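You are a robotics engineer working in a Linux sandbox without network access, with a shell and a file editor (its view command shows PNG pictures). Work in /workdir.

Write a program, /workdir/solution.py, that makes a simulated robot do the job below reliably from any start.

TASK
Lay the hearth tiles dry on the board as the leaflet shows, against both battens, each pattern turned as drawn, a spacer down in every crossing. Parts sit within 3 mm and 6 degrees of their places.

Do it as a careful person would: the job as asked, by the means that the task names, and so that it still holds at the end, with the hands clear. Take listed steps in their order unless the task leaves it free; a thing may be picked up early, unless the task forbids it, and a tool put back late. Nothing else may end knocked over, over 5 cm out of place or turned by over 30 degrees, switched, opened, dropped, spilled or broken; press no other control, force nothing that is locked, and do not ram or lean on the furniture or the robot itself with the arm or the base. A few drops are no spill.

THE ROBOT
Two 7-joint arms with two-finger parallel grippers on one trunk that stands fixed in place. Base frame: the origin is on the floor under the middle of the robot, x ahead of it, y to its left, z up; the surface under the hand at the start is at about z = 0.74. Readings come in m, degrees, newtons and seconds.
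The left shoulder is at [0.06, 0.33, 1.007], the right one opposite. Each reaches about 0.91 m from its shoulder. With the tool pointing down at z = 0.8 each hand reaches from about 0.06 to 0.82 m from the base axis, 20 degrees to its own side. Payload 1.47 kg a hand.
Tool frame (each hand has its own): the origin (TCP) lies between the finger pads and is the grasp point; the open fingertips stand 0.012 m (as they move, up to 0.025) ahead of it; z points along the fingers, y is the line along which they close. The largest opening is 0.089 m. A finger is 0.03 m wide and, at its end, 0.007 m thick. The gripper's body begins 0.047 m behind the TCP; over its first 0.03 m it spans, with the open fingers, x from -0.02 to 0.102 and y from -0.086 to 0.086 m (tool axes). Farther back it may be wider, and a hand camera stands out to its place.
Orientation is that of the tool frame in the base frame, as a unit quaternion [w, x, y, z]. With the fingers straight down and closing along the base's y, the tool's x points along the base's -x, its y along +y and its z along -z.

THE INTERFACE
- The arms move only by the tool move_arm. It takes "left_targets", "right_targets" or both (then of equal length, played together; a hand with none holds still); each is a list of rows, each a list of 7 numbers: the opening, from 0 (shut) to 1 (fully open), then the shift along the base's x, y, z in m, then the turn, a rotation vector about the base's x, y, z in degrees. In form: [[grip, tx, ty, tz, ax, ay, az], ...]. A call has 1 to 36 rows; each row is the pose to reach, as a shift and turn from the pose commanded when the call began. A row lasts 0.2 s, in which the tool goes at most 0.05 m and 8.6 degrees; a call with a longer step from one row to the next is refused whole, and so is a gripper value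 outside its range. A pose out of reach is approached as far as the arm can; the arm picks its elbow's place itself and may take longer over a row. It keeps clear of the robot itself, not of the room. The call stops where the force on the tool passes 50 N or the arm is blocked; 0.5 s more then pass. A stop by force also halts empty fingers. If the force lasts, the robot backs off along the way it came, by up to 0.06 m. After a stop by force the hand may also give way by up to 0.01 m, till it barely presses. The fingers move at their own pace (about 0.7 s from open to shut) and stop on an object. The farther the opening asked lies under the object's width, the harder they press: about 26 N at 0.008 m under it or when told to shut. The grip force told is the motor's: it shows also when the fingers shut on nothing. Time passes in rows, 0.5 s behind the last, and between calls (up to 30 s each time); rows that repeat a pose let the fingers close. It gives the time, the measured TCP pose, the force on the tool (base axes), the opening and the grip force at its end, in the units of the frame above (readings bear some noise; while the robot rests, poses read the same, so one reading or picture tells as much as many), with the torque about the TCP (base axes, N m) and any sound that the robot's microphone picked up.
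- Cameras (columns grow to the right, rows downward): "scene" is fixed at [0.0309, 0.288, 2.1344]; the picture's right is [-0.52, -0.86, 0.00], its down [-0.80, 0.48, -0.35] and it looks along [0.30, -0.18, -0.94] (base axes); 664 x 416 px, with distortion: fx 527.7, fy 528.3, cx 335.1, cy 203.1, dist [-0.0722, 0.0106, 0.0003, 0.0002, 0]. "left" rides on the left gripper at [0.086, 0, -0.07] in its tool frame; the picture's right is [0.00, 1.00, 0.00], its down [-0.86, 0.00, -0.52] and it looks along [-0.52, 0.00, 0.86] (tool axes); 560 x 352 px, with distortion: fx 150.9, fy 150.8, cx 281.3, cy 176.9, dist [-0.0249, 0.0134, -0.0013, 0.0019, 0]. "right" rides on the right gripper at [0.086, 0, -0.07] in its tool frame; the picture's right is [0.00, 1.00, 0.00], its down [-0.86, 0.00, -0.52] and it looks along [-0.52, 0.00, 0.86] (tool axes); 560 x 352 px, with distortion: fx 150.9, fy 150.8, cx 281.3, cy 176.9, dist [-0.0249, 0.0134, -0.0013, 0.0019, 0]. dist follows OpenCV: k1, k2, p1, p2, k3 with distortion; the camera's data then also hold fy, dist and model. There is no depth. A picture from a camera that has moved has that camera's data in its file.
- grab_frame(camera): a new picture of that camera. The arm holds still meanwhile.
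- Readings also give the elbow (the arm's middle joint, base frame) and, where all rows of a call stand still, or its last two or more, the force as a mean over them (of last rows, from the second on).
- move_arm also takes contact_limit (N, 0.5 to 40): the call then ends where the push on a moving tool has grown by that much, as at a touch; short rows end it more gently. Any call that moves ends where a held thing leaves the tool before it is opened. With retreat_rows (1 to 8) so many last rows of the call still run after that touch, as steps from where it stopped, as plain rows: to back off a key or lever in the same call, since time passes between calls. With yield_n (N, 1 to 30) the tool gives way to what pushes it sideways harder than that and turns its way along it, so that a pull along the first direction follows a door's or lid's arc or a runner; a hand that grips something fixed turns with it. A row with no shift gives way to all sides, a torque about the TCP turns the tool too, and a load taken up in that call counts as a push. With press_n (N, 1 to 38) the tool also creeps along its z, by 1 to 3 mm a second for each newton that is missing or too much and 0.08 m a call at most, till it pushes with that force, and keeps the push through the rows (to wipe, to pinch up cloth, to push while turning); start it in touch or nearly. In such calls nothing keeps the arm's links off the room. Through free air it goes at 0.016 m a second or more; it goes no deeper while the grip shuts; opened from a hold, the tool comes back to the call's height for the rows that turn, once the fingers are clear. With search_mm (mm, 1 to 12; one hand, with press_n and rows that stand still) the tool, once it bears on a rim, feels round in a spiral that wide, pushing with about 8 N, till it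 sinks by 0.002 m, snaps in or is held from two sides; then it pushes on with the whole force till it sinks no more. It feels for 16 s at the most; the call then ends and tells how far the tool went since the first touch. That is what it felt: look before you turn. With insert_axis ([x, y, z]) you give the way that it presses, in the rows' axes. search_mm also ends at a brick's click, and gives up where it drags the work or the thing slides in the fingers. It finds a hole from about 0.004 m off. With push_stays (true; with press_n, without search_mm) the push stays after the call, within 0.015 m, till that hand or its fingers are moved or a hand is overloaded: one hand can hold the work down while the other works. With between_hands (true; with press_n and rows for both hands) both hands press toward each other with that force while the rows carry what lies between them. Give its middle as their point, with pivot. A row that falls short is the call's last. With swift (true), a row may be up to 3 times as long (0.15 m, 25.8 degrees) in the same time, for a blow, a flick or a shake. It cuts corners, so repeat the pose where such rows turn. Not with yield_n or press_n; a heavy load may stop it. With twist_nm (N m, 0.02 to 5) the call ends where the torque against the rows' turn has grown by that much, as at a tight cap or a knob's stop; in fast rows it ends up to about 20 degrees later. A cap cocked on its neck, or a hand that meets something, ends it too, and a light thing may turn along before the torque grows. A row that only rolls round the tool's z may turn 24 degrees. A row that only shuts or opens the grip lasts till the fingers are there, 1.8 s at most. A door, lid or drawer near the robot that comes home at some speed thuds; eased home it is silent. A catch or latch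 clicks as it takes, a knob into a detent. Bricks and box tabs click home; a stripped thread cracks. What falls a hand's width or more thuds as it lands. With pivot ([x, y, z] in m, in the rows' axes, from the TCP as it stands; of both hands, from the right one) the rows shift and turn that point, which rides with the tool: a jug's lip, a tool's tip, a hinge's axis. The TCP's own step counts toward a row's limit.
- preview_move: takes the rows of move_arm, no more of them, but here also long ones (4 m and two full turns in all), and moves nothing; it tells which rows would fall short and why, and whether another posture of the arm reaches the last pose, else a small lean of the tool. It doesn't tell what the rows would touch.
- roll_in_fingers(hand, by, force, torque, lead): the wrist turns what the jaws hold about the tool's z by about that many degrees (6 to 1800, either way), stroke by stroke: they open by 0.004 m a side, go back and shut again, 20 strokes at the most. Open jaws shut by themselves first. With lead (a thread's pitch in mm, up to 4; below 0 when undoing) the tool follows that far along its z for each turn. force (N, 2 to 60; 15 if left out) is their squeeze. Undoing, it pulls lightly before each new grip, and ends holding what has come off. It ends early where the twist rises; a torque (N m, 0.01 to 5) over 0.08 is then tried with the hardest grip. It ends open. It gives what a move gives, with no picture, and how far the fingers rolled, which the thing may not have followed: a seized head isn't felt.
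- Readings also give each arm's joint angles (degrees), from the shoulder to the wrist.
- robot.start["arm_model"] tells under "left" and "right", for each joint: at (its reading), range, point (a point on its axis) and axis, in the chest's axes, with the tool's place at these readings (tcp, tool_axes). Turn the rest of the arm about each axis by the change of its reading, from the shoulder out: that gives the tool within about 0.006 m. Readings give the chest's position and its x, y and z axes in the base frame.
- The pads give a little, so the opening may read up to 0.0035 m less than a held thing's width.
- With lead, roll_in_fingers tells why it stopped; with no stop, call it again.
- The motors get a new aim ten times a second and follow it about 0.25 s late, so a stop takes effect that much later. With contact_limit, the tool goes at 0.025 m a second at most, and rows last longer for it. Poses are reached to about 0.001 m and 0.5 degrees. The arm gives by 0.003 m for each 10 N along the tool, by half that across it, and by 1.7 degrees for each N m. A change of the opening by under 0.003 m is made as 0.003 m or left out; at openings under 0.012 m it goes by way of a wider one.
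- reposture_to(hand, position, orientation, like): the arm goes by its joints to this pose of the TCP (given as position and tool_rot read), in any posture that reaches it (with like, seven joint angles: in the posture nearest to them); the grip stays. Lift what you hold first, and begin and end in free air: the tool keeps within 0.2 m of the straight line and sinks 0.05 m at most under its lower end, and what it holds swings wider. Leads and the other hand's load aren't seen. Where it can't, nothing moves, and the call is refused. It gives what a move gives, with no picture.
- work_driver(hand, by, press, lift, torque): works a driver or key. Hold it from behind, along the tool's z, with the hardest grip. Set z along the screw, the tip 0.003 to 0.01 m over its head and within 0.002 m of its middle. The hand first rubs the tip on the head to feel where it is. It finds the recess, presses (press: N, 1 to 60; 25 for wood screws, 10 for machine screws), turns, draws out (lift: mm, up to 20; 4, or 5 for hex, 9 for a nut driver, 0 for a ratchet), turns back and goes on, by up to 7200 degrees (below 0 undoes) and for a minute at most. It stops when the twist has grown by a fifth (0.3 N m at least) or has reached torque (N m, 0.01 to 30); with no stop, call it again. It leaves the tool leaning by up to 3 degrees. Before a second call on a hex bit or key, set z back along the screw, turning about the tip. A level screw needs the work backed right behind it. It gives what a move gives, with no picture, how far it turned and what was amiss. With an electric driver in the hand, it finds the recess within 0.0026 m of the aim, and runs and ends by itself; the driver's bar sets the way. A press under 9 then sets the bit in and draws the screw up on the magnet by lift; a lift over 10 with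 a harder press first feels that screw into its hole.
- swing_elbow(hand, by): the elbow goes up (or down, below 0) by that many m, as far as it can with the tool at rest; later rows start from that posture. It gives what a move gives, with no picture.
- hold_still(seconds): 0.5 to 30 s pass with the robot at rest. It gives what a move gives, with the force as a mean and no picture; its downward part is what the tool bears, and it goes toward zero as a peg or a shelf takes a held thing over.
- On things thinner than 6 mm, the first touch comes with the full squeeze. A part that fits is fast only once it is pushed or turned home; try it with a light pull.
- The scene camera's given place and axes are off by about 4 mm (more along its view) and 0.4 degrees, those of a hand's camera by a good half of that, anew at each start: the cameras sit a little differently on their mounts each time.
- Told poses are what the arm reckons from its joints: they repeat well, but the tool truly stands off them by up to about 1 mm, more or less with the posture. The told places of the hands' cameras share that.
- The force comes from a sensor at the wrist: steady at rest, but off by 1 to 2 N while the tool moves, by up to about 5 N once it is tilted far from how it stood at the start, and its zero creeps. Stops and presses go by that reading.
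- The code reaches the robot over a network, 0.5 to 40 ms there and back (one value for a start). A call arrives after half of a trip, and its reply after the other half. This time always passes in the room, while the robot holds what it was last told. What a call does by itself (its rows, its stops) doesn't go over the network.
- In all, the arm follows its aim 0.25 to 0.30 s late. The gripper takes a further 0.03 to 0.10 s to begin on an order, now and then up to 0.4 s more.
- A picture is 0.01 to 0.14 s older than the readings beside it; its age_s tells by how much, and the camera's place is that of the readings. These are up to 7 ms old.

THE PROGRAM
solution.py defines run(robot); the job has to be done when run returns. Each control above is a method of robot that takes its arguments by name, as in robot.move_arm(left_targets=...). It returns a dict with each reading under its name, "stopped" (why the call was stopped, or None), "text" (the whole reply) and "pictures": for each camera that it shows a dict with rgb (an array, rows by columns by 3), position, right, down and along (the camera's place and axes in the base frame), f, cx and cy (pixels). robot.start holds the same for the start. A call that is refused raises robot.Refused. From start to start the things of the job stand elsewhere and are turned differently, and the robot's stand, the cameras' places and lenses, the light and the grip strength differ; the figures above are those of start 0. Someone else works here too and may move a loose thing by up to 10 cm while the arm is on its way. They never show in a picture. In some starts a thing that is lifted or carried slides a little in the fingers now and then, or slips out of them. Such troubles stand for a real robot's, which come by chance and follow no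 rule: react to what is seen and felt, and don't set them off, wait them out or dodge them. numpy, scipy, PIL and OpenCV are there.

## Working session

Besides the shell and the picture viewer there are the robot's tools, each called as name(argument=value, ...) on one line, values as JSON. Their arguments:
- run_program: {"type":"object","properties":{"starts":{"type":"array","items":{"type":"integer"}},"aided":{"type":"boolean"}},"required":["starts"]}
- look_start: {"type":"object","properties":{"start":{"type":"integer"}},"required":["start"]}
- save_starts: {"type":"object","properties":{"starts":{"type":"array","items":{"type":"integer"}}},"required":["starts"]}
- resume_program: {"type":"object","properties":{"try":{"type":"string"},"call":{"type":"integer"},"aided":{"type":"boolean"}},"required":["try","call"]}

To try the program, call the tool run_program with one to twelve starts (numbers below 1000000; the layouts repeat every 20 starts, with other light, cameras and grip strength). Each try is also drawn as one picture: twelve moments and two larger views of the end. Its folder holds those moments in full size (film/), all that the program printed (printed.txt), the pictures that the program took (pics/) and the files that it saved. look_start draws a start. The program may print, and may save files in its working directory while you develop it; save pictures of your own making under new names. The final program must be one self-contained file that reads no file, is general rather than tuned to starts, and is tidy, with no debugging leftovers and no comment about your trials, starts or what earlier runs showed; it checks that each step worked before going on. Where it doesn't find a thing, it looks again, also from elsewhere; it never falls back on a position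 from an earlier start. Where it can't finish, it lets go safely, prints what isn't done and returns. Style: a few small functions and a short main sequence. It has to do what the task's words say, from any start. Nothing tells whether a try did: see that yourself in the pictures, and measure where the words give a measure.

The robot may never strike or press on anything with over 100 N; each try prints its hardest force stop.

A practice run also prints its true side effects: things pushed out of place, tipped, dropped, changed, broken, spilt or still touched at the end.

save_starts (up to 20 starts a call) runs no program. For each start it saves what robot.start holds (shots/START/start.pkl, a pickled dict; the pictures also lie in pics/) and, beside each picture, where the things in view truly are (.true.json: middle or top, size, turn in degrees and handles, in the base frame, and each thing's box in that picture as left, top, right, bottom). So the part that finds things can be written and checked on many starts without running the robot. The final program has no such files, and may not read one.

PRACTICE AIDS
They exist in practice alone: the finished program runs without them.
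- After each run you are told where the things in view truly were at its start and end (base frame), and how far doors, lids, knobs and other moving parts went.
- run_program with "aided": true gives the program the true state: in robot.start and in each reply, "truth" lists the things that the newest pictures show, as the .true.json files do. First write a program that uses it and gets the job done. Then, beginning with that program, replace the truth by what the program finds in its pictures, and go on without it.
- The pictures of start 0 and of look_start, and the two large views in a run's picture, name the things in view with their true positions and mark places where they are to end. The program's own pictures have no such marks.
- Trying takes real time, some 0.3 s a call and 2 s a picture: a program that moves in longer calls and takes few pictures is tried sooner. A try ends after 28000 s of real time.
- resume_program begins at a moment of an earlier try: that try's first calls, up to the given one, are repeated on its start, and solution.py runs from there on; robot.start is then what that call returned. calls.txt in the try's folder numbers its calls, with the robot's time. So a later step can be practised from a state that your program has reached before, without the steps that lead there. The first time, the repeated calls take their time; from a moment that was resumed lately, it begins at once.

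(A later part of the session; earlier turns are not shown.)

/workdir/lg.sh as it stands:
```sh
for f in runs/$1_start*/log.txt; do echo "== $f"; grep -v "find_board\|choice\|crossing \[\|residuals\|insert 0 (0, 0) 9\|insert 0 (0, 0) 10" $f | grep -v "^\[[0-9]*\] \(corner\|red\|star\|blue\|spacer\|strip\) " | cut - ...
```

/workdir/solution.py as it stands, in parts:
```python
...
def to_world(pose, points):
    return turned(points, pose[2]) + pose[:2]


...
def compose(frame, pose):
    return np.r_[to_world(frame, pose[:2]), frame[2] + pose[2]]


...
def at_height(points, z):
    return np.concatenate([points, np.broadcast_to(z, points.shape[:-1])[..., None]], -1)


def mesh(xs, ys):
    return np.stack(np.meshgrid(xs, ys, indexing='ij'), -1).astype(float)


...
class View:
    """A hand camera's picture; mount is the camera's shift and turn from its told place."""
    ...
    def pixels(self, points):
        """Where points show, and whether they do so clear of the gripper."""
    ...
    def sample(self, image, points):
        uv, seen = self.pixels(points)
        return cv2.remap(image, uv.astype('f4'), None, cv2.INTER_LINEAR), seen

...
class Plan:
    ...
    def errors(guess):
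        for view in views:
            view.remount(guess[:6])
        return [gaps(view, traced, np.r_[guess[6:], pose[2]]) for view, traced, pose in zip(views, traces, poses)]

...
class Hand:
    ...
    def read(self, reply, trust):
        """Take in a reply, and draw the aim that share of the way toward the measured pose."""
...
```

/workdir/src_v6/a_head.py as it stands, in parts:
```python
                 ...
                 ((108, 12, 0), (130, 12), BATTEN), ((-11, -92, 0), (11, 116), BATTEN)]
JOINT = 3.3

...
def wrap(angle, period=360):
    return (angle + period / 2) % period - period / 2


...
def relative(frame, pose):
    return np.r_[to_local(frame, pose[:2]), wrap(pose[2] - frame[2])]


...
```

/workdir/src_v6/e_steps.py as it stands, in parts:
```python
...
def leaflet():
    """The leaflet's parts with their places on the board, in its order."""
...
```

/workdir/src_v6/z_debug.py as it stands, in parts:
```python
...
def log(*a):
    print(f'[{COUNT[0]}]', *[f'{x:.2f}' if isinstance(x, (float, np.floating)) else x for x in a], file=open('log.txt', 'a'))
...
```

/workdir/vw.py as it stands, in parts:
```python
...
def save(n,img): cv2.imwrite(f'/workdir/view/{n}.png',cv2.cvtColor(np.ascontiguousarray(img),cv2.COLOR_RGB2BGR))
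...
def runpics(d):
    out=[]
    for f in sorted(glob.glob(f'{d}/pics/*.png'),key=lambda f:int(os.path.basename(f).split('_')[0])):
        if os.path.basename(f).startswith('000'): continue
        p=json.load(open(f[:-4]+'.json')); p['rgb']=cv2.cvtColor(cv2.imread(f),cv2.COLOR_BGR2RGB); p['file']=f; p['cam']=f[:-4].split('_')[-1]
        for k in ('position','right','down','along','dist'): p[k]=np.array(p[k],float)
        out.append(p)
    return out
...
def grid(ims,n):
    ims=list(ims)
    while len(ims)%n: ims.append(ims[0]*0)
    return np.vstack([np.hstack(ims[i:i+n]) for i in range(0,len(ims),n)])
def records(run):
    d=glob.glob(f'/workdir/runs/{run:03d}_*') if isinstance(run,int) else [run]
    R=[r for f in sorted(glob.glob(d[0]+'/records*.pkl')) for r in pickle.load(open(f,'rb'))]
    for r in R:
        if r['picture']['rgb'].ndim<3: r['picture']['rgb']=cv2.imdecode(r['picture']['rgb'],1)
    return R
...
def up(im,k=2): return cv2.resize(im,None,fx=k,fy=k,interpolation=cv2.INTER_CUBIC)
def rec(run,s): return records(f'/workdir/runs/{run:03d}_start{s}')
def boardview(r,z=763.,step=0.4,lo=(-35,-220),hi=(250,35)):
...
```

```bash
cd /workdir && cat > t34.py <<'E'
"""python t34.py RUN start:x,y,yaw ... : the board as the last pictures of final-build tries show it"""
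import sys
from vw import *
import solution as S
run=int(sys.argv[1]); ims=[]
for a in sys.argv[2:]:
    s,p=a.split(':'); mid=np.array(eval(p),float); d=f'runs/{run:03d}_start{s}'
    print(s,repr(open(d+'/printed.txt').read()))
    P=runpics(d)[-5:]; board=S.compose(mid,np.r_[-S.BOARD_MIDDLE,0])
    g=S.mesh(np.arange(-35,250,0.6),np.arange(35,-220,-0.6)); pts=S.at_height(S.to_world(board,g),763.)
    im=np.zeros(g.shape[:2]+(3,)); 
    best=max(P,key=lambda p:S.View(p,np.zeros(6)).pixels(pts)[1].mean())
    for p in P+[best]:
        v=S.View(p,np.zeros(6)); c,seen=v.sample(v.rgb,pts); im[seen]=c[seen]
    im=(im*150/np.percentile(im,90)).transpose(1,0,2).clip(0,255).astype('u1').copy(); cv2.putText(im,s,(4,18),0,0.7,(255,255,255),2); ims.append(im)
save('x',grid(ims,3))
E
python t34.py 44 60:478,46,-90 61:525,-19,-91 62:533,-20,-87 63:440,-71,-87 64:585,-60,-86 65:486,-124,-89; cat runs/044_start60/calls.txt | head -3
```

```text
60 ''
61 ''
62 ''
63 ''
64 ''
65 ''
1 2.1 s reposture_to
2 4.0 s reposture_to
3 6.0 s move_arm
```

View /workdir/view/x.png

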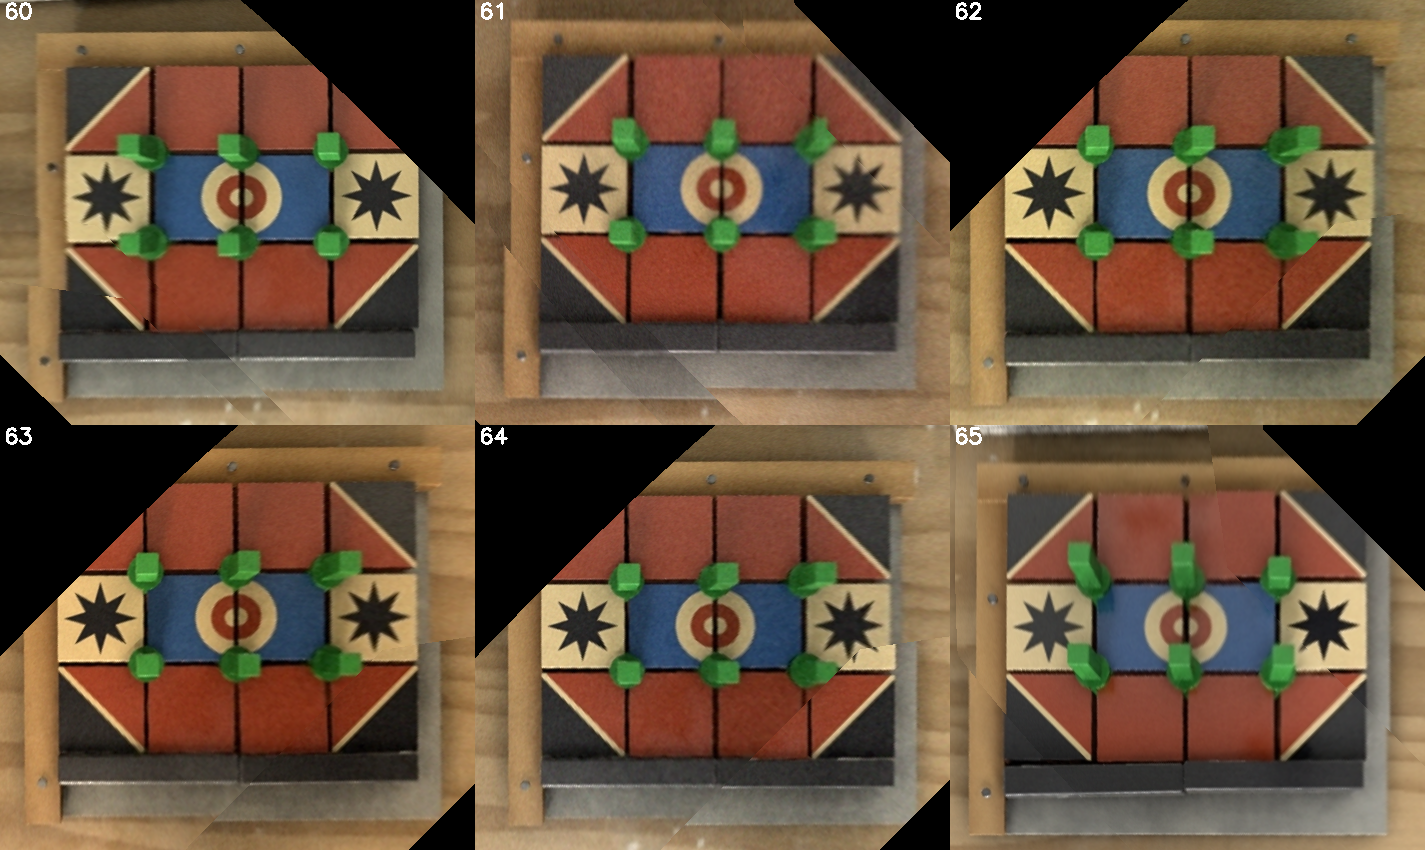

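run_program(starts=[66,67,70,75,77,91])

```text
start 66: the program ran to its end; ended at 1239 s after 638 calls; force stops 0; side effects: none; picture: runs/045_start66/film.png
truly, at the start (base frame, m): tile layout board middle [0.481, 0.037, 0.75], turned -95.0 degrees; black and red corner tile middle [0.493, 0.328, 0.745], turned 85.0 degrees; plain red tile middle [0.38, 0.293, 0.745], turned -95.0 degrees; plain red tile middle [0.352, -0.249, 0.745], turned -116.0 degrees; black and red corner tile middle [0.318, -0.158, 0.745], turned -154.0 degrees; beige star tile middle [0.597, -0.247, 0.745], turned -179.0 degrees; blue half rosette tile middle [0.538, 0.226, 0.745], turned -86.0 degrees; blue half rosette tile middle [0.43, -0.155, 0.745], turned 5.0 degrees; beige star tile middle [0.356, 0.393, 0.745], turned -5.0 degrees; black and red corner tile middle [0.467, 0.249, 0.745], turned -94.0 degrees; plain red tile middle [0.625, 0.255, 0.745], turned 114.0 degrees; plain red tile middle [0.505, -0.255, 0.745], turned -96.0 degrees; black and red corner tile middle [0.535, -0.172, 0.745], turned 4.0 degrees; green tile spacer middle [0.245, 0.181, 0.753], turned -79.0 degrees; green tile spacer middle [0.291, 0.157, 0.753], turned -6.0 degrees; green tile spacer middle [0.32, 0.071, 0.753], turned -18.0 degrees
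truly, at the end (base frame, m): tile layout board middle [0.481, 0.037, 0.75], turned -95.0 degrees; black and red corner tile middle [0.444, 0.122, 0.758], turned -5.0 degrees; plain red tile middle [0.439, 0.067, 0.758], turned -95.0 degrees; plain red tile middle [0.434, 0.012, 0.758], turned -95.0 degrees; black and red corner tile middle [0.429, -0.043, 0.758], turned 85.0 degrees; beige star tile middle [0.484, -0.048, 0.758], turned 175.0 degrees; blue half rosette tile middle [0.494, 0.062, 0.758], turned -95.0 degrees; blue half rosette tile middle [0.489, 0.007, 0.758], turned 85.0 degrees; beige star tile middle [0.499, 0.117, 0.758], turned -4.0 degrees; black and red corner tile middle [0.554, 0.113, 0.758], turned -95.0 degrees; plain red tile middle [0.549, 0.057, 0.758], turned 85.0 degrees; plain red tile middle [0.544, 0.003, 0.758], turned -95.0 degrees; black and red corner tile middle [0.539, -0.052, 0.758], turned 175.0 degrees; green tile spacer middle [0.459, -0.018, 0.768], turned -95.0 degrees; green tile spacer middle [0.469, 0.092, 0.768], turned -5.0 degrees; green tile spacer middle [0.524, 0.088, 0.768], turned -5.0 degrees

start 67: the program ran to its end; ended at 1294 s after 671 calls; force stops 0; side effects: none; picture: runs/045_start67/film.png
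truly, at the start (base frame, m): tile layout board middle [0.549, -0.113, 0.75], turned -91.0 degrees; black and red corner tile middle [0.525, 0.246, 0.745], turned 40.0 degrees; plain red tile middle [0.407, 0.085, 0.745], turned -13.0 degrees; plain red tile middle [0.468, -0.397, 0.745], turned -107.0 degrees; black and red corner tile middle [0.406, -0.315, 0.745], turned 0.0 degrees; beige star tile middle [0.635, -0.413, 0.745], turned -25.0 degrees; blue half rosette tile middle [0.636, 0.08, 0.745], turned 145.0 degrees; blue half rosette tile middle [0.505, -0.299, 0.745], turned 43.0 degrees; beige star tile middle [0.423, 0.183, 0.745], turned -40.0 degrees; black and red corner tile middle [0.556, 0.132, 0.745], turned -90.0 degrees; plain red tile middle [0.665, 0.234, 0.745], turned -18.0 degrees; plain red tile middle [0.55, -0.422, 0.745], turned 73.0 degrees; black and red corner tile middle [0.601, -0.3, 0.745], turned -63.0 degrees; green tile spacer middle [0.39, -0.054, 0.753], turned -112.0 degrees; green tile spacer middle [0.335, -0.004, 0.753], turned -70.0 degrees; green tile spacer middle [0.305, -0.078, 0.753], turned -93.0 degrees
truly, at the end (base frame, m): tile layout board middle [0.549, -0.113, 0.75], turned -91.0 degrees; black and red corner tile middle [0.502, -0.196, 0.758], turned 89.0 degrees; plain red tile middle [0.504, -0.085, 0.758], turned -1.0 degrees; plain red tile middle [0.615, -0.087, 0.758], turned -90.0 degrees; black and red corner tile middle [0.505, -0.03, 0.758], turned -1.0 degrees; beige star tile middle [0.559, -0.196, 0.758], turned -1.0 degrees; blue half rosette tile middle [0.559, -0.141, 0.758], turned 88.0 degrees; blue half rosette tile middle [0.559, -0.086, 0.758], turned -91.0 degrees; beige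 star tile middle [0.561, -0.031, 0.758], turned -91.0 degrees; black and red corner tile middle [0.617, -0.032, 0.758], turned -91.0 degrees; plain red tile middle [0.503, -0.14, 0.758], turned -91.0 degrees; plain red tile middle [0.614, -0.142, 0.758], turned 179.0 degrees; black and red corner tile middle [0.614, -0.197, 0.758], turned 179.0 degrees; green tile spacer middle [0.588, -0.059, 0.768], turned -91.0 degrees; green tile spacer middle [0.532, -0.058, 0.768], turned -91.0 degrees; green tile spacer middle [0.531, -0.113, 0.768], turned -91.0 degrees

start 70: the program ran to its end; ended at 1377 s after 727 calls; force stops 0; side effects: none; picture: runs/045_start70/film.png
truly, at the start (base frame, m): tile layout board middle [0.463, -0.055, 0.75], turned 5.0 degrees; black and red corner tile middle [0.46, 0.215, 0.745], turned -88.0 degrees; plain red tile middle [0.314, 0.175, 0.745], turned -13.0 degrees; plain red tile middle [0.276, -0.293, 0.745], turned -122.0 degrees; black and red corner tile middle [0.373, -0.257, 0.745], turned 20.0 degrees; beige star tile middle [0.623, -0.33, 0.745], turned 81.0 degrees; blue half rosette tile middle [0.585, 0.157, 0.745], turned -97.0 degrees; blue half rosette tile middle [0.478, -0.228, 0.745], turned 0.0 degrees; beige star tile middle [0.356, 0.266, 0.745], turned -88.0 degrees; black and red corner tile middle [0.48, 0.131, 0.745], turned -15.0 degrees; plain red tile middle [0.607, 0.265, 0.745], turned 108.0 degrees; plain red tile middle [0.455, -0.374, 0.745], turned 3.0 degrees; black and red corner tile middle [0.577, -0.233, 0.745], turned -2.0 degrees; green tile spacer middle [0.396, 0.167, 0.753], turned 173.0 degrees; green tile spacer middle [0.269, 0.056, 0.753], turned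 -179.0 degrees; green tile spacer middle [0.277, 0.007, 0.753], turned 94.0 degrees
truly, at the end (base frame, m): tile layout board middle [0.463, -0.055, 0.75], turned 5.0 degrees; black and red corner tile middle [0.542, 0.017, 0.758], turned -85.0 degrees; plain red tile middle [0.432, 0.008, 0.758], turned 5.0 degrees; plain red tile middle [0.496, -0.098, 0.758], turned -85.0 degrees; black and red corner tile middle [0.386, -0.107, 0.758], turned 95.0 degrees; beige star tile middle [0.381, -0.051, 0.758], turned 95.0 degrees; blue half rosette tile middle [0.492, -0.043, 0.758], turned -175.0 degrees; blue half rosette tile middle [0.436, -0.047, 0.758], turned 4.0 degrees; beige star tile middle [0.547, -0.038, 0.758], turned -175.0 degrees; black and red corner tile middle [0.376, 0.004, 0.758], turned 5.0 degrees; plain red tile middle [0.487, 0.013, 0.758], turned 95.0 degrees; plain red tile middle [0.44, -0.102, 0.758], turned 5.0 degrees; black and red corner tile middle [0.552, -0.092, 0.758], turned -175.0 degrees; green tile spacer middle [0.462, -0.017, 0.768], turned -175.0 degrees; green tile spacer middle [0.517, -0.012, 0.768], turned -175.0 degrees; green tile spacer middle [0.407, -0.022, 0.768], turned 94.0 degrees

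start 75: the program ran to its end; ended at 1292 s after 668 calls; force stops 0; side effects: none; picture: runs/045_start75/film.png
truly, at the start (base frame, m): tile layout board middle [0.564, -0.006, 0.75], turned -92.0 degrees; black and red corner tile middle [0.63, 0.373, 0.745], turned 14.0 degrees; plain red tile middle [0.437, 0.178, 0.745], turned 31.0 degrees; plain red tile middle [0.523, -0.294, 0.745], turned 154.0 degrees; black and red corner tile middle [0.462, -0.202, 0.745], turned -10.0 degrees; beige star tile middle [0.749, -0.292, 0.745], turned -14.0 degrees; blue half rosette tile middle [0.691, 0.18, 0.745], turned -111.0 degrees; blue half rosette tile middle [0.571, -0.189, 0.745], turned 162.0 degrees; beige star tile middle [0.46, 0.275, 0.745], turned -26.0 degrees; black and red corner tile middle [0.529, 0.173, 0.745], turned -88.0 degrees; plain red tile middle [0.595, 0.292, 0.745], turned 110.0 degrees; plain red tile middle [0.666, -0.305, 0.745], turned -4.0 degrees; black and red corner tile middle [0.654, -0.218, 0.745], turned 21.0 degrees; green tile spacer middle [0.415, 0.116, 0.753], turned 3.0 degrees; green tile spacer middle [0.41, -0.018, 0.753], turned -118.0 degrees; green tile spacer middle [0.344, 0.07, 0.753], turned 30.0 degrees
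truly, at the end (base frame, m): tile layout board middle [0.564, -0.006, 0.75], turned -92.0 degrees; black and red corner tile middle [0.521, 0.077, 0.758], turned -2.0 degrees; plain red tile middle [0.631, 0.018, 0.758], turned -2.0 degrees; plain red tile middle [0.629, -0.038, 0.758], turned 178.0 degrees; black and red corner tile middle [0.517, -0.089, 0.758], turned 88.0 degrees; beige star tile middle [0.572, -0.091, 0.758], turned -2.0 degrees; blue half rosette tile middle [0.574, -0.036, 0.758], turned 89.0 degrees; blue half rosette tile middle [0.575, 0.02, 0.758], turned -92.0 degrees; beige star tile middle [0.577, 0.075, 0.758], turned -2.0 degrees; black and red corner tile middle [0.633, 0.073, 0.758], turned -92.0 degrees; plain red tile middle [0.519, 0.021, 0.758], turned 88.0 degrees; plain red tile middle [0.518, -0.034, 0.758], turned -2.0 degrees; black and red corner tile middle [0.628, -0.093, 0.758], turned 178.0 degrees; green tile spacer middle [0.604, 0.047, 0.768], turned -2.0 degrees; green tile spacer middle [0.603, -0.009, 0.768], turned -91.0 degrees; green tile spacer middle [0.546, -0.007, 0.768], turned -2.0 degrees

start 77: the program ran to its end; ended at 1281 s after 670 calls; force stops 0; side effects: none; picture: runs/045_start77/film.png
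truly, at the start (base frame, m): tile layout board middle [0.602, -0.008, 0.75], turned -94.0 degrees; black and red corner tile middle [0.624, 0.326, 0.745], turned 179.0 degrees; plain red tile middle [0.49, 0.195, 0.745], turned -140.0 degrees; plain red tile middle [0.474, -0.306, 0.745], turned 132.0 degrees; black and red corner tile middle [0.463, -0.209, 0.745], turned -2.0 degrees; beige star tile middle [0.811, -0.296, 0.745], turned -53.0 degrees; blue half rosette tile middle [0.687, 0.194, 0.745], turned 12.0 degrees; blue half rosette tile middle [0.573, -0.209, 0.745], turned 13.0 degrees; beige star tile middle [0.497, 0.286, 0.745], turned -79.0 degrees; black and red corner tile middle [0.577, 0.22, 0.745], turned -90.0 degrees; plain red tile middle [0.747, 0.348, 0.745], turned -93.0 degrees; plain red tile middle [0.701, -0.289, 0.745], turned -90.0 degrees; black and red corner tile middle [0.677, -0.212, 0.745], turned -15.0 degrees; green tile spacer middle [0.399, 0.187, 0.753], turned -44.0 degrees; green tile spacer middle [0.432, 0.088, 0.753], turned -111.0 degrees; green tile spacer middle [0.438, 0.038, 0.753], turned 73.0 degrees
truly, at the end (base frame, m): tile layout board middle [0.602, -0.008, 0.75], turned -94.0 degrees; black and red corner tile middle [0.55, -0.088, 0.758], turned 86.0 degrees; plain red tile middle [0.67, 0.013, 0.758], turned 176.0 degrees; plain red tile middle [0.559, 0.022, 0.758], turned 175.0 degrees; black and red corner tile middle [0.564, 0.077, 0.758], turned -5.0 degrees; beige star tile middle [0.605, -0.092, 0.758], turned -5.0 degrees; blue half rosette tile middle [0.614, 0.018, 0.758], turned -95.0 degrees; blue half rosette tile middle [0.61, -0.038, 0.758], turned 85.0 degrees; beige star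 tile middle [0.619, 0.073, 0.758], turned -94.0 degrees; black and red corner tile middle [0.674, 0.068, 0.758], turned -94.0 degrees; plain red tile middle [0.554, -0.033, 0.758], turned -95.0 degrees; plain red tile middle [0.665, -0.042, 0.758], turned -94.0 degrees; black and red corner tile middle [0.661, -0.097, 0.758], turned 176.0 degrees; green tile spacer middle [0.579, -0.063, 0.768], turned -94.0 degrees; green tile spacer middle [0.589, 0.047, 0.768], turned -95.0 degrees; green tile spacer middle [0.644, 0.043, 0.768], turned 85.0 degrees

start 91: the program ran to its end; ended at 1436 s after 733 calls; force stops 0; side effects: none; picture: runs/045_start91/film.png
truly, at the start (base frame, m): tile layout board middle [0.565, 0.04, 0.75], turned -90.0 degrees; black and red corner tile middle [0.638, 0.435, 0.745], turned 179.0 degrees; plain red tile middle [0.482, 0.265, 0.745], turned 1.0 degrees; plain red tile middle [0.473, -0.231, 0.745], turned -85.0 degrees; black and red corner tile middle [0.485, -0.153, 0.745], turned 2.0 degrees; beige star tile middle [0.674, -0.258, 0.745], turned 28.0 degrees; blue half rosette tile middle [0.654, 0.229, 0.745], turned -87.0 degrees; blue half rosette tile middle [0.572, -0.158, 0.745], turned -9.0 degrees; beige star tile middle [0.581, 0.318, 0.745], turned 136.0 degrees; black and red corner tile middle [0.562, 0.234, 0.745], turned -76.0 degrees; plain red tile middle [0.699, 0.328, 0.745], turned 148.0 degrees; plain red tile middle [0.571, -0.258, 0.745], turned -52.0 degrees; black and red corner tile middle [0.693, -0.153, 0.745], turned -10.0 degrees; green tile spacer middle [0.418, 0.145, 0.753], turned -177.0 degrees; green tile spacer middle [0.386, 0.093, 0.753], turned 77.0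 degrees; green tile spacer middle [0.41, 0.049, 0.753], turned -170.0 degrees
truly, at the end (base frame, m): tile layout board middle [0.565, 0.04, 0.75], turned -90.0 degrees; black and red corner tile middle [0.52, 0.122, 0.758], turned 0.0 degrees; plain red tile middle [0.631, 0.066, 0.758], turned 0.0 degrees; plain red tile middle [0.52, 0.011, 0.758], turned -91.0 degrees; black and red corner tile middle [0.631, -0.045, 0.758], turned 180.0 degrees; beige star tile middle [0.576, -0.044, 0.758], turned 90.0 degrees; blue half rosette tile middle [0.575, 0.067, 0.758], turned -90.0 degrees; blue half rosette tile middle [0.575, 0.011, 0.758], turned 90.0 degrees; beige star tile middle [0.575, 0.122, 0.758], turned 90.0 degrees; black and red corner tile middle [0.631, 0.122, 0.758], turned -90.0 degrees; plain red tile middle [0.52, 0.067, 0.758], turned 91.0 degrees; plain red tile middle [0.631, 0.011, 0.758], turned 0.0 degrees; black and red corner tile middle [0.519, -0.045, 0.758], turned 90.0 degrees; green tile spacer middle [0.603, 0.094, 0.768], turned 180.0 degrees; green tile spacer middle [0.547, 0.095, 0.768], turned 90.0 degrees; green tile spacer middle [0.603, 0.039, 0.768], turned 180.0 degrees
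```

```bash
cd /workdir && python t34.py 45 66:481,37,-95 67:549,-113,-91 70:463,-55,5 75:564,-6,-92 77:602,-8,-94 91:565,40,-90
cat > t35.py <<'E'
"""Errors of the true end poses (board frame) from the nominal places."""
import numpy as np, solution as S
T={60:((478,46,-90),[(433,128,0),(544,72,0),(432,72,180),(544,-38,180),(489,-39,-90),(488,16,90),(488,72,-90),(488,128,-90),(543,127,-90),(433,17,-90),(544,17,-89),(433,-39,90),(460,-11,180),(460,100,0),(515,100,90)]),
61:((525,-19,-91),[(483,65,-1),(592,5,-2),(481,9,-91),(479,-102,88),(534,-103,-1),(535,-48,89),(537,7,-92),(538,63,-92),(593,62,-91),(480,-47,179),(590,-49,89),(589,-105,179),(509,37,-2),(508,-20,179),(565,34,-92)]),
62:((533,-20,-87),[(484,59,3),(597,10,-177),(487,5,-86),(493,-106,93),(548,-103,3),(542,7,-87),(545,-48,93),(539,62,-87),(594,65,-87),(490,-51,-177),(600,-45,3),(603,-100,-176),(519,-77,3),(568,36,94),(512,34,-177)]),
63:((440,-71,-87),[(400,-157,93),(504,-40,-87),(393,-46,-87),(510,-150,-177),(454,-154,3),(452,-98,93),(448,-43,-87),(445,11,-177),(500,15,-87),(396,-102,95),(507,-95,-177),(390,8,3),(426,-127,-177),(419,-17,-176),(474,-14,-87)]),
64:((585,-60,-86),[(546,-146,94),(539,-36,4),(653,-83,-86),(534,18,4),(602,-143,94),(594,-32,-86),(598,-87,95),(590,22,-176),(645,27,-86),(543,-92,-176),(649,-28,-176),(657,-139,-176),(619,-3,-86),(564,-7,5),(568,-62,-86)]),
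65:((486,-124,-89),[(440,-43,1),(551,-96,1),(440,-98,91),(553,-207,-179),(498,-208,1),(497,-152,91),(496,-97,-89),(495,-42,-89),(550,-41,-89),(441,-153,1),(552,-151,91),(443,-209,91),(523,-69,-89),(525,-180,-179),(468,-69,1)]),
66:((481,37,-95),[(444,122,-5),(439,67,-95),(434,12,-95),(429,-43,85),(484,-48,175),(494,62,-95),(489,7,85),(499,117,-4),(554,113,-95),(549,57,85),(544,3,-95),(539,-52,175),(459,-18,-95),(469,92,-5),(524,88,-5)]),
67:((549,-113,-91),[(502,-196,89),(504,-85,-1),(615,-87,-90),(505,-30,-1),(559,-196,-1),(559,-141,88),(559,-86,-91),(561,-31,-91),(617,-32,-91),(503,-140,-91),(614,-142,179),(614,-197,179),(588,-59,-91),(532,-58,-91),(531,-113,-91)]),
70:((463,-55,5),[(542,17,-85),(432,8,5),(496,-98,-85),(386,-107,95),(381,-51,95),(492,-43,-175),(436,-47,4),(547,-38,-175),(376,4,5),(487,13,95),(440,-102,5),(552,-92,-175),(462,-17,-175),(517,-12,-175),(407,-22,94)]),
75:((564,-6,-92),[(521,77,-2),(631,18,-2),(629,-38,178),(517,-89,88),(572,-91,-2),(574,-36,89),(575,20,-92),(577,75,-2),(633,73,-92),(519,21,88),(518,-34,-2),(628,-93,178),(604,47,-2),(603,-9,-91),(546,-7,-2)]),
77:((602,-8,-94),[(550,-88,86),(670,13,176),(559,22,175),(564,77,-5),(605,-92,-5),(614,18,-95),(610,-38,85),(619,73,-94),(674,68,-94),(554,-33,-95),(665,-42,-94),(661,-97,176),(579,-63,-94),(589,47,-95),(644,43,85)]),
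91:((565,40,-90),[(520,122,0),(631,66,0),(520,11,-91),(631,-45,180),(576,-44,90),(575,67,-90),(575,11,90),(575,122,90),(631,122,-90),(520,67,91),(631,11,0),(519,-45,90),(603,94,180),(547,95,90),(603,39,180)])}
N=[('t',(26+55*c,-26-55*r),y) for r,row in enumerate([(0,None,None,-90),(None,0,180,None),(90,None,None,180)]) for c,y in enumerate(row)]+[('s',(55*c-1.5,1.5-55*r),None) for r in(1,2) for c in(1,2,3)]
for s,(b,L) in T.items():
    B=S.compose(np.array(b,float),np.r_[-S.BOARD_MIDDLE,0]); E=[]
    for p in L:
        q=S.relative(B,np.array(p,float)); k,xy,y=min(N,key=lambda n:np.linalg.norm(q[:2]-n[1]))
        E.append((np.linalg.norm(q[:2]-xy),abs(S.wrap(q[2]-(y or 0),90 if y is None else 360))))
    print(s,np.max(E,0).round(1))
E
python t35.py
```

```text
66 ''
67 ''
70 ''
75 ''
77 ''
91 ''
60 [2.2 1. ]
61 [1.9 1. ]
62 [1.7 1. ]
63 [1.9 2. ]
64 [1.6 1. ]
65 [1.6 0. ]
66 [1.5 1. ]
67 [1.7 1. ]
70 [2.6 1. ]
75 [2.5 1. ]
77 [2.8 1. ]
91 [2.8 1. ]
```

View /workdir/view/x.png

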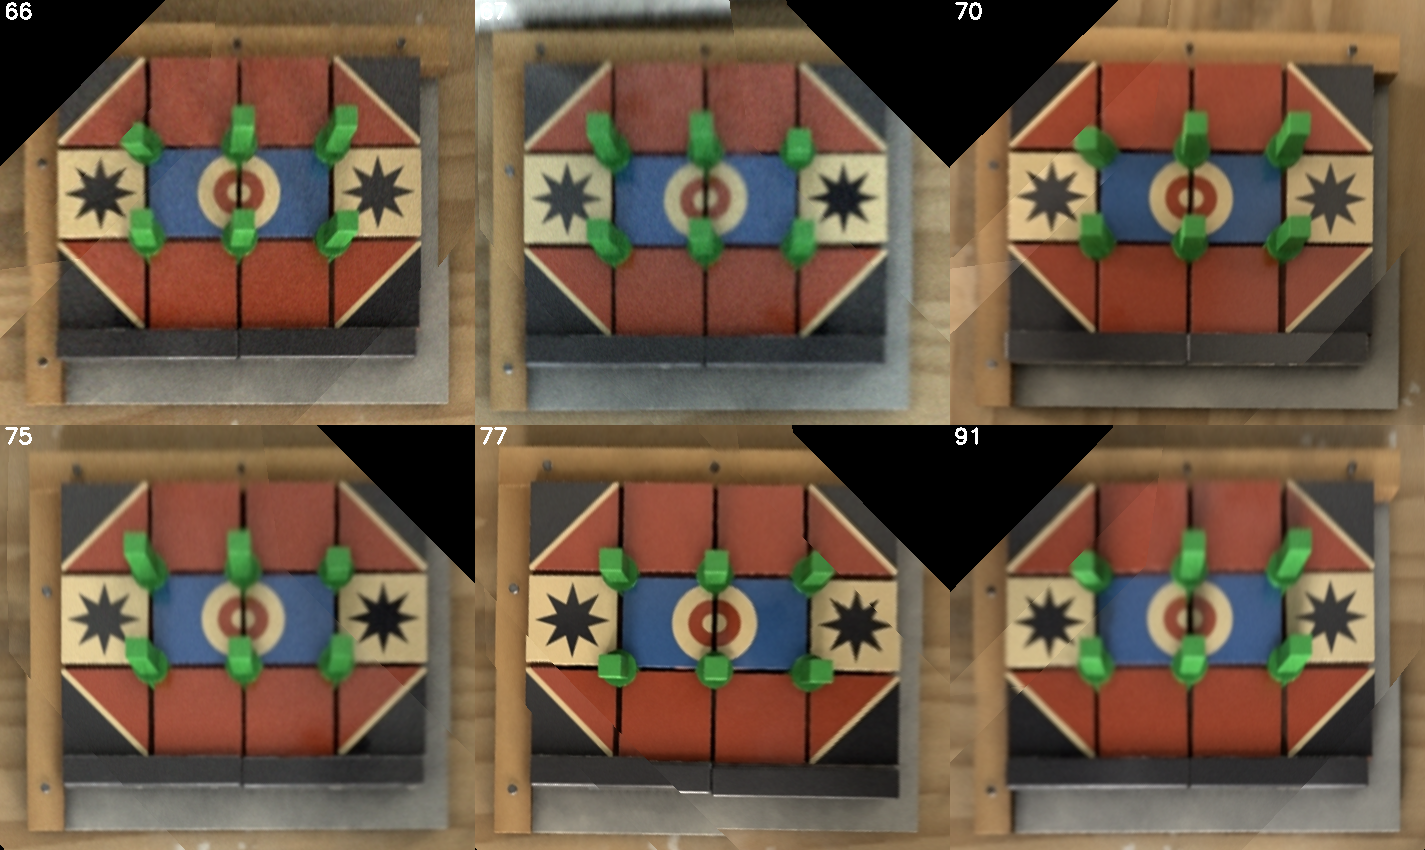

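```bash
cd /workdir && cat > t36.py <<'E'
import re,glob,numpy as np,sys,io,contextlib
with contextlib.redirect_stdout(io.StringIO()):
    from t35 import *
import vw
np.set_printoptions(precision=2,suppress=True,linewidth=200)
yaw={}
for d in sorted(glob.glob('runs/03[68]_*')+glob.glob('runs/04[123]_*')):
    l=[x for x in open(d+'/log.txt') if ' survey ' in x]
    R=vw.records(d)
    Y=[r['board'][2] for r in R if r['label']=='landed']
    yaw.setdefault(int(d.split('start')[1])%20,[]).append(round(float(S.wrap(np.median(Y))),2))
print(yaw)
E={}
for s,(b,L) in T.items():
    y=np.median(yaw.get(s%20,[b[2]])); 
    if abs(y-b[2])>0.8: y=b[2]
    B=S.compose(np.array([b[0],b[1],y],float),np.r_[-S.BOARD_MIDDLE,0]); W=[]
    for p in L:
        q=S.relative(B,np.array(p,float)); i=min(range(18),key=lambda i:np.linalg.norm(q[:2]-N[i][1]))
        E.setdefault(i,[]).append(q[:2]-N[i][1]); W.append((round(float(np.linalg.norm(E[i][-1])),1),i))
    print(s,y,sorted(W)[-3:])
for i in sorted(E): print(i,N[i][1],len(E[i]),np.mean(E[i],0),np.std(E[i],0))
print('vision')
P=[(k,p) for k,p in S.leaflet()]; V={}
for d in sorted(glob.glob('runs/04[123]_*')):
    R=[r for r in vw.records(d) if r['label']=='landed' and len(r['laid'])==20 and r['place'] is not None]
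    last={}
    for r in R: last[min(range(20),key=lambda i:np.linalg.norm(P[i][1][:2]-r['pose'][:2]))]=r['place']
    for i,q in last.items(): V.setdefault(i,[]).append(q[:2]-P[i][1][:2])
for i in sorted(V): print(i,P[i][0],P[i][1][:2],len(V[i]),np.mean(V[i],0),np.std(V[i],0))
E
python t36.py
```

```text
{1: [-91.5], 2: [-86.77], 16: [-91.43], 19: [-89.96], 0: [-89.8], 3: [-86.53], 5: [-88.91], 6: [-95.06, -95.04], 7: [-91.06], 9: [-86.01], 11: [-89.99, -90.08], 12: [-91.37, -91.31, -91.47], 4: [-85.63], 8: [-90.01], 13: [-90.03], 14: [-90.0], 15: [-91.75, -91.68], 17: [-94.58, -94.54, -94.53], 18: [-89.37], 10: [4.64]}
60 -89.8 [(2.2, 17), (2.3, 6), (2.3, 11)]
61 -91.5 [(1.3, 1), (1.3, 3), (1.4, 15)]
62 -86.77 [(1.0, 7), (1.0, 11), (1.5, 15)]
63 -86.53 [(1.6, 9), (1.8, 10), (2.2, 7)]
64 -85.63 [(1.1, 7), (1.3, 3), (1.5, 11)]
65 -88.91 [(1.4, 14), (1.5, 9), (1.5, 10)]
66 -95.05000000000001 [(1.4, 17), (1.5, 7), (1.5, 11)]
67 -91.06 [(1.5, 15), (1.5, 16), (1.7, 11)]
70 4.64 [(2.3, 6), (2.3, 7), (2.7, 11)]
75 -91.715 [(2.0, 2), (2.1, 3), (2.2, 9)]
77 -94.54 [(1.7, 11), (2.0, 10), (2.4, 17)]
91 -90.035 [(1.6, 15), (2.0, 3), (2.8, 11)]
0 (26, -26) 12 [ 0.17 -0.11] [0.54 0.45]
1 (81, -26) 12 [ 0.67 -0.11] [0.53 0.33]
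2 (136, -26) 12 [ 0.67 -0.28] [0.64 0.22]
3 (191, -26) 12 [ 1.08 -0.2 ] [0.65 0.45]
4 (26, -81) 12 [ 0.26 -0.46] [0.35 0.35]
5 (81, -81) 12 [ 0.34 -0.69] [0.48 0.53]
6 (136, -81) 12 [ 0.83 -0.6 ] [0.78 0.38]
7 (191, -81) 12 [ 1.08 -0.54] [0.64 0.66]
8 (26, -136) 12 [ 0.17 -0.87] [0.44 0.47]
9 (81, -136) 12 [ 0.18 -1.09] [0.6  0.55]
10 (136, -136) 12 [ 0.76 -1.11] [0.47 0.53]
11 (191, -136) 12 [ 1.17 -0.94] [0.74 0.61]
12 (53.5, -53.5) 12 [ 0.33 -0.54] [0.42 0.42]
13 (108.5, -53.5) 3 [ 1.13 -0.16] [0.47 0.52]
14 (163.5, -53.5) 2 [ 1.52 -0.29] [0.28 0.28]
15 (53.5, -108.5) 10 [-0.19 -0.99] [0.62 0.45]
16 (108.5, -108.5) 4 [ 0.5  -1.01] [0.51 0.47]
17 (163.5, -108.5) 5 [ 0.8  -1.18] [0.68 0.6 ]
vision
0 corner [ 26. -26.] 15 [ 0.14 -0.04] [0.35 0.27]
1 red [ 81.3 -26. ] 15 [ 0.11 -0.4 ] [0.58 0.28]
2 red [136.6 -26. ] 15 [ 0.02 -0.32] [0.65 0.25]
3 corner [191.9 -26. ] 15 [ 0.18 -0.03] [0.71 0.34]
4 star [ 26.  -81.3] 15 [ 0.11 -0.17] [0.31 0.81]
5 blue [ 81.3 -81.3] 15 [-0.08 -0.45] [0.55 0.71]
6 blue [136.6 -81.3] 15 [ 0.07 -0.24] [0.68 0.55]
7 star [191.9 -81.3] 15 [0.14 0.04] [0.6  0.65]
8 spacer [ 53.65 -53.65] 15 [ 0.38 -0.1 ] [0.89 1.09]
9 spacer [108.95 -53.65] 15 [0.   0.05] [1.01 1.09]
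10 spacer [164.25 -53.65] 15 [-0.48 -0.02] [0.74 0.85]
11 corner [  26.  -136.6] 15 [ 0.27 -0.19] [0.32 0.72]
12 red [  81.3 -136.6] 15 [-0.06  0.04] [0.48 0.81]
13 red [ 136.6 -136.6] 15 [0.02 0.2 ] [0.57 0.89]
14 corner [ 191.9 -136.6] 15 [0.25 0.16] [0.63 0.79]
15 spacer [  53.65 -108.95] 15 [ 0.05 -0.73] [0.89 1.09]
16 spacer [ 108.95 -108.95] 15 [-0.18 -0.68] [0.91 1.39]
17 spacer [ 164.25 -108.95] 15 [-0.55 -0.14] [0.87 1.14]
18 strip [  53.5 -171.8] 15 [0.32 1.11] [0.32 0.89]
19 strip [ 162.  -171.8] 15 [-0.25  1.38] [0.48 0.79]
```

```bash
cd /workdir && cp solution.py final_v6.py
cat > t37.py <<'E'
import re,glob,sys,numpy as np
for pat in sys.argv[1:]:
    P=[];O=0;H=[];D=0;n=0
    for f in glob.glob(f'runs/{pat}_*/log.txt'):
        t=open(f).read(); n+=1
        P+=[int(m[1]) for m in re.finditer(r'insert (\d+) \(.*\) (\S+)',t) if float(m[2])<6]
        H+=[float(m[1]) for m in re.finditer(r'SEATED .* (\S+)\n',t)]
        O+=t.count('does not go into'); D+=t.count('DRAG')
    print(pat,n,'runs; pecks',np.bincount(P),'opened',O,'drags',D,'seat',np.percentile(H,[0,50,90,100]))
E
python t37.py '04[123]' '03[68]'; sed -i 's/^JOINT = 3.3/JOINT = 3.1/' src/a_head.py && sh build.sh
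```

```text
04[123] 15 runs; pecks [57 10  8  4  6  0  2  0  0  0  0  0  3] opened 4 drags 24 seat [-1.4 -0.6 -0.2  1.5]
03[68] 12 runs; pecks [40 11  2  5  6  1  2  0  1  0  0  0  0  0  1] opened 3 drags 10 seat [-1.6  -0.6  -0.38  0.3 ]
```

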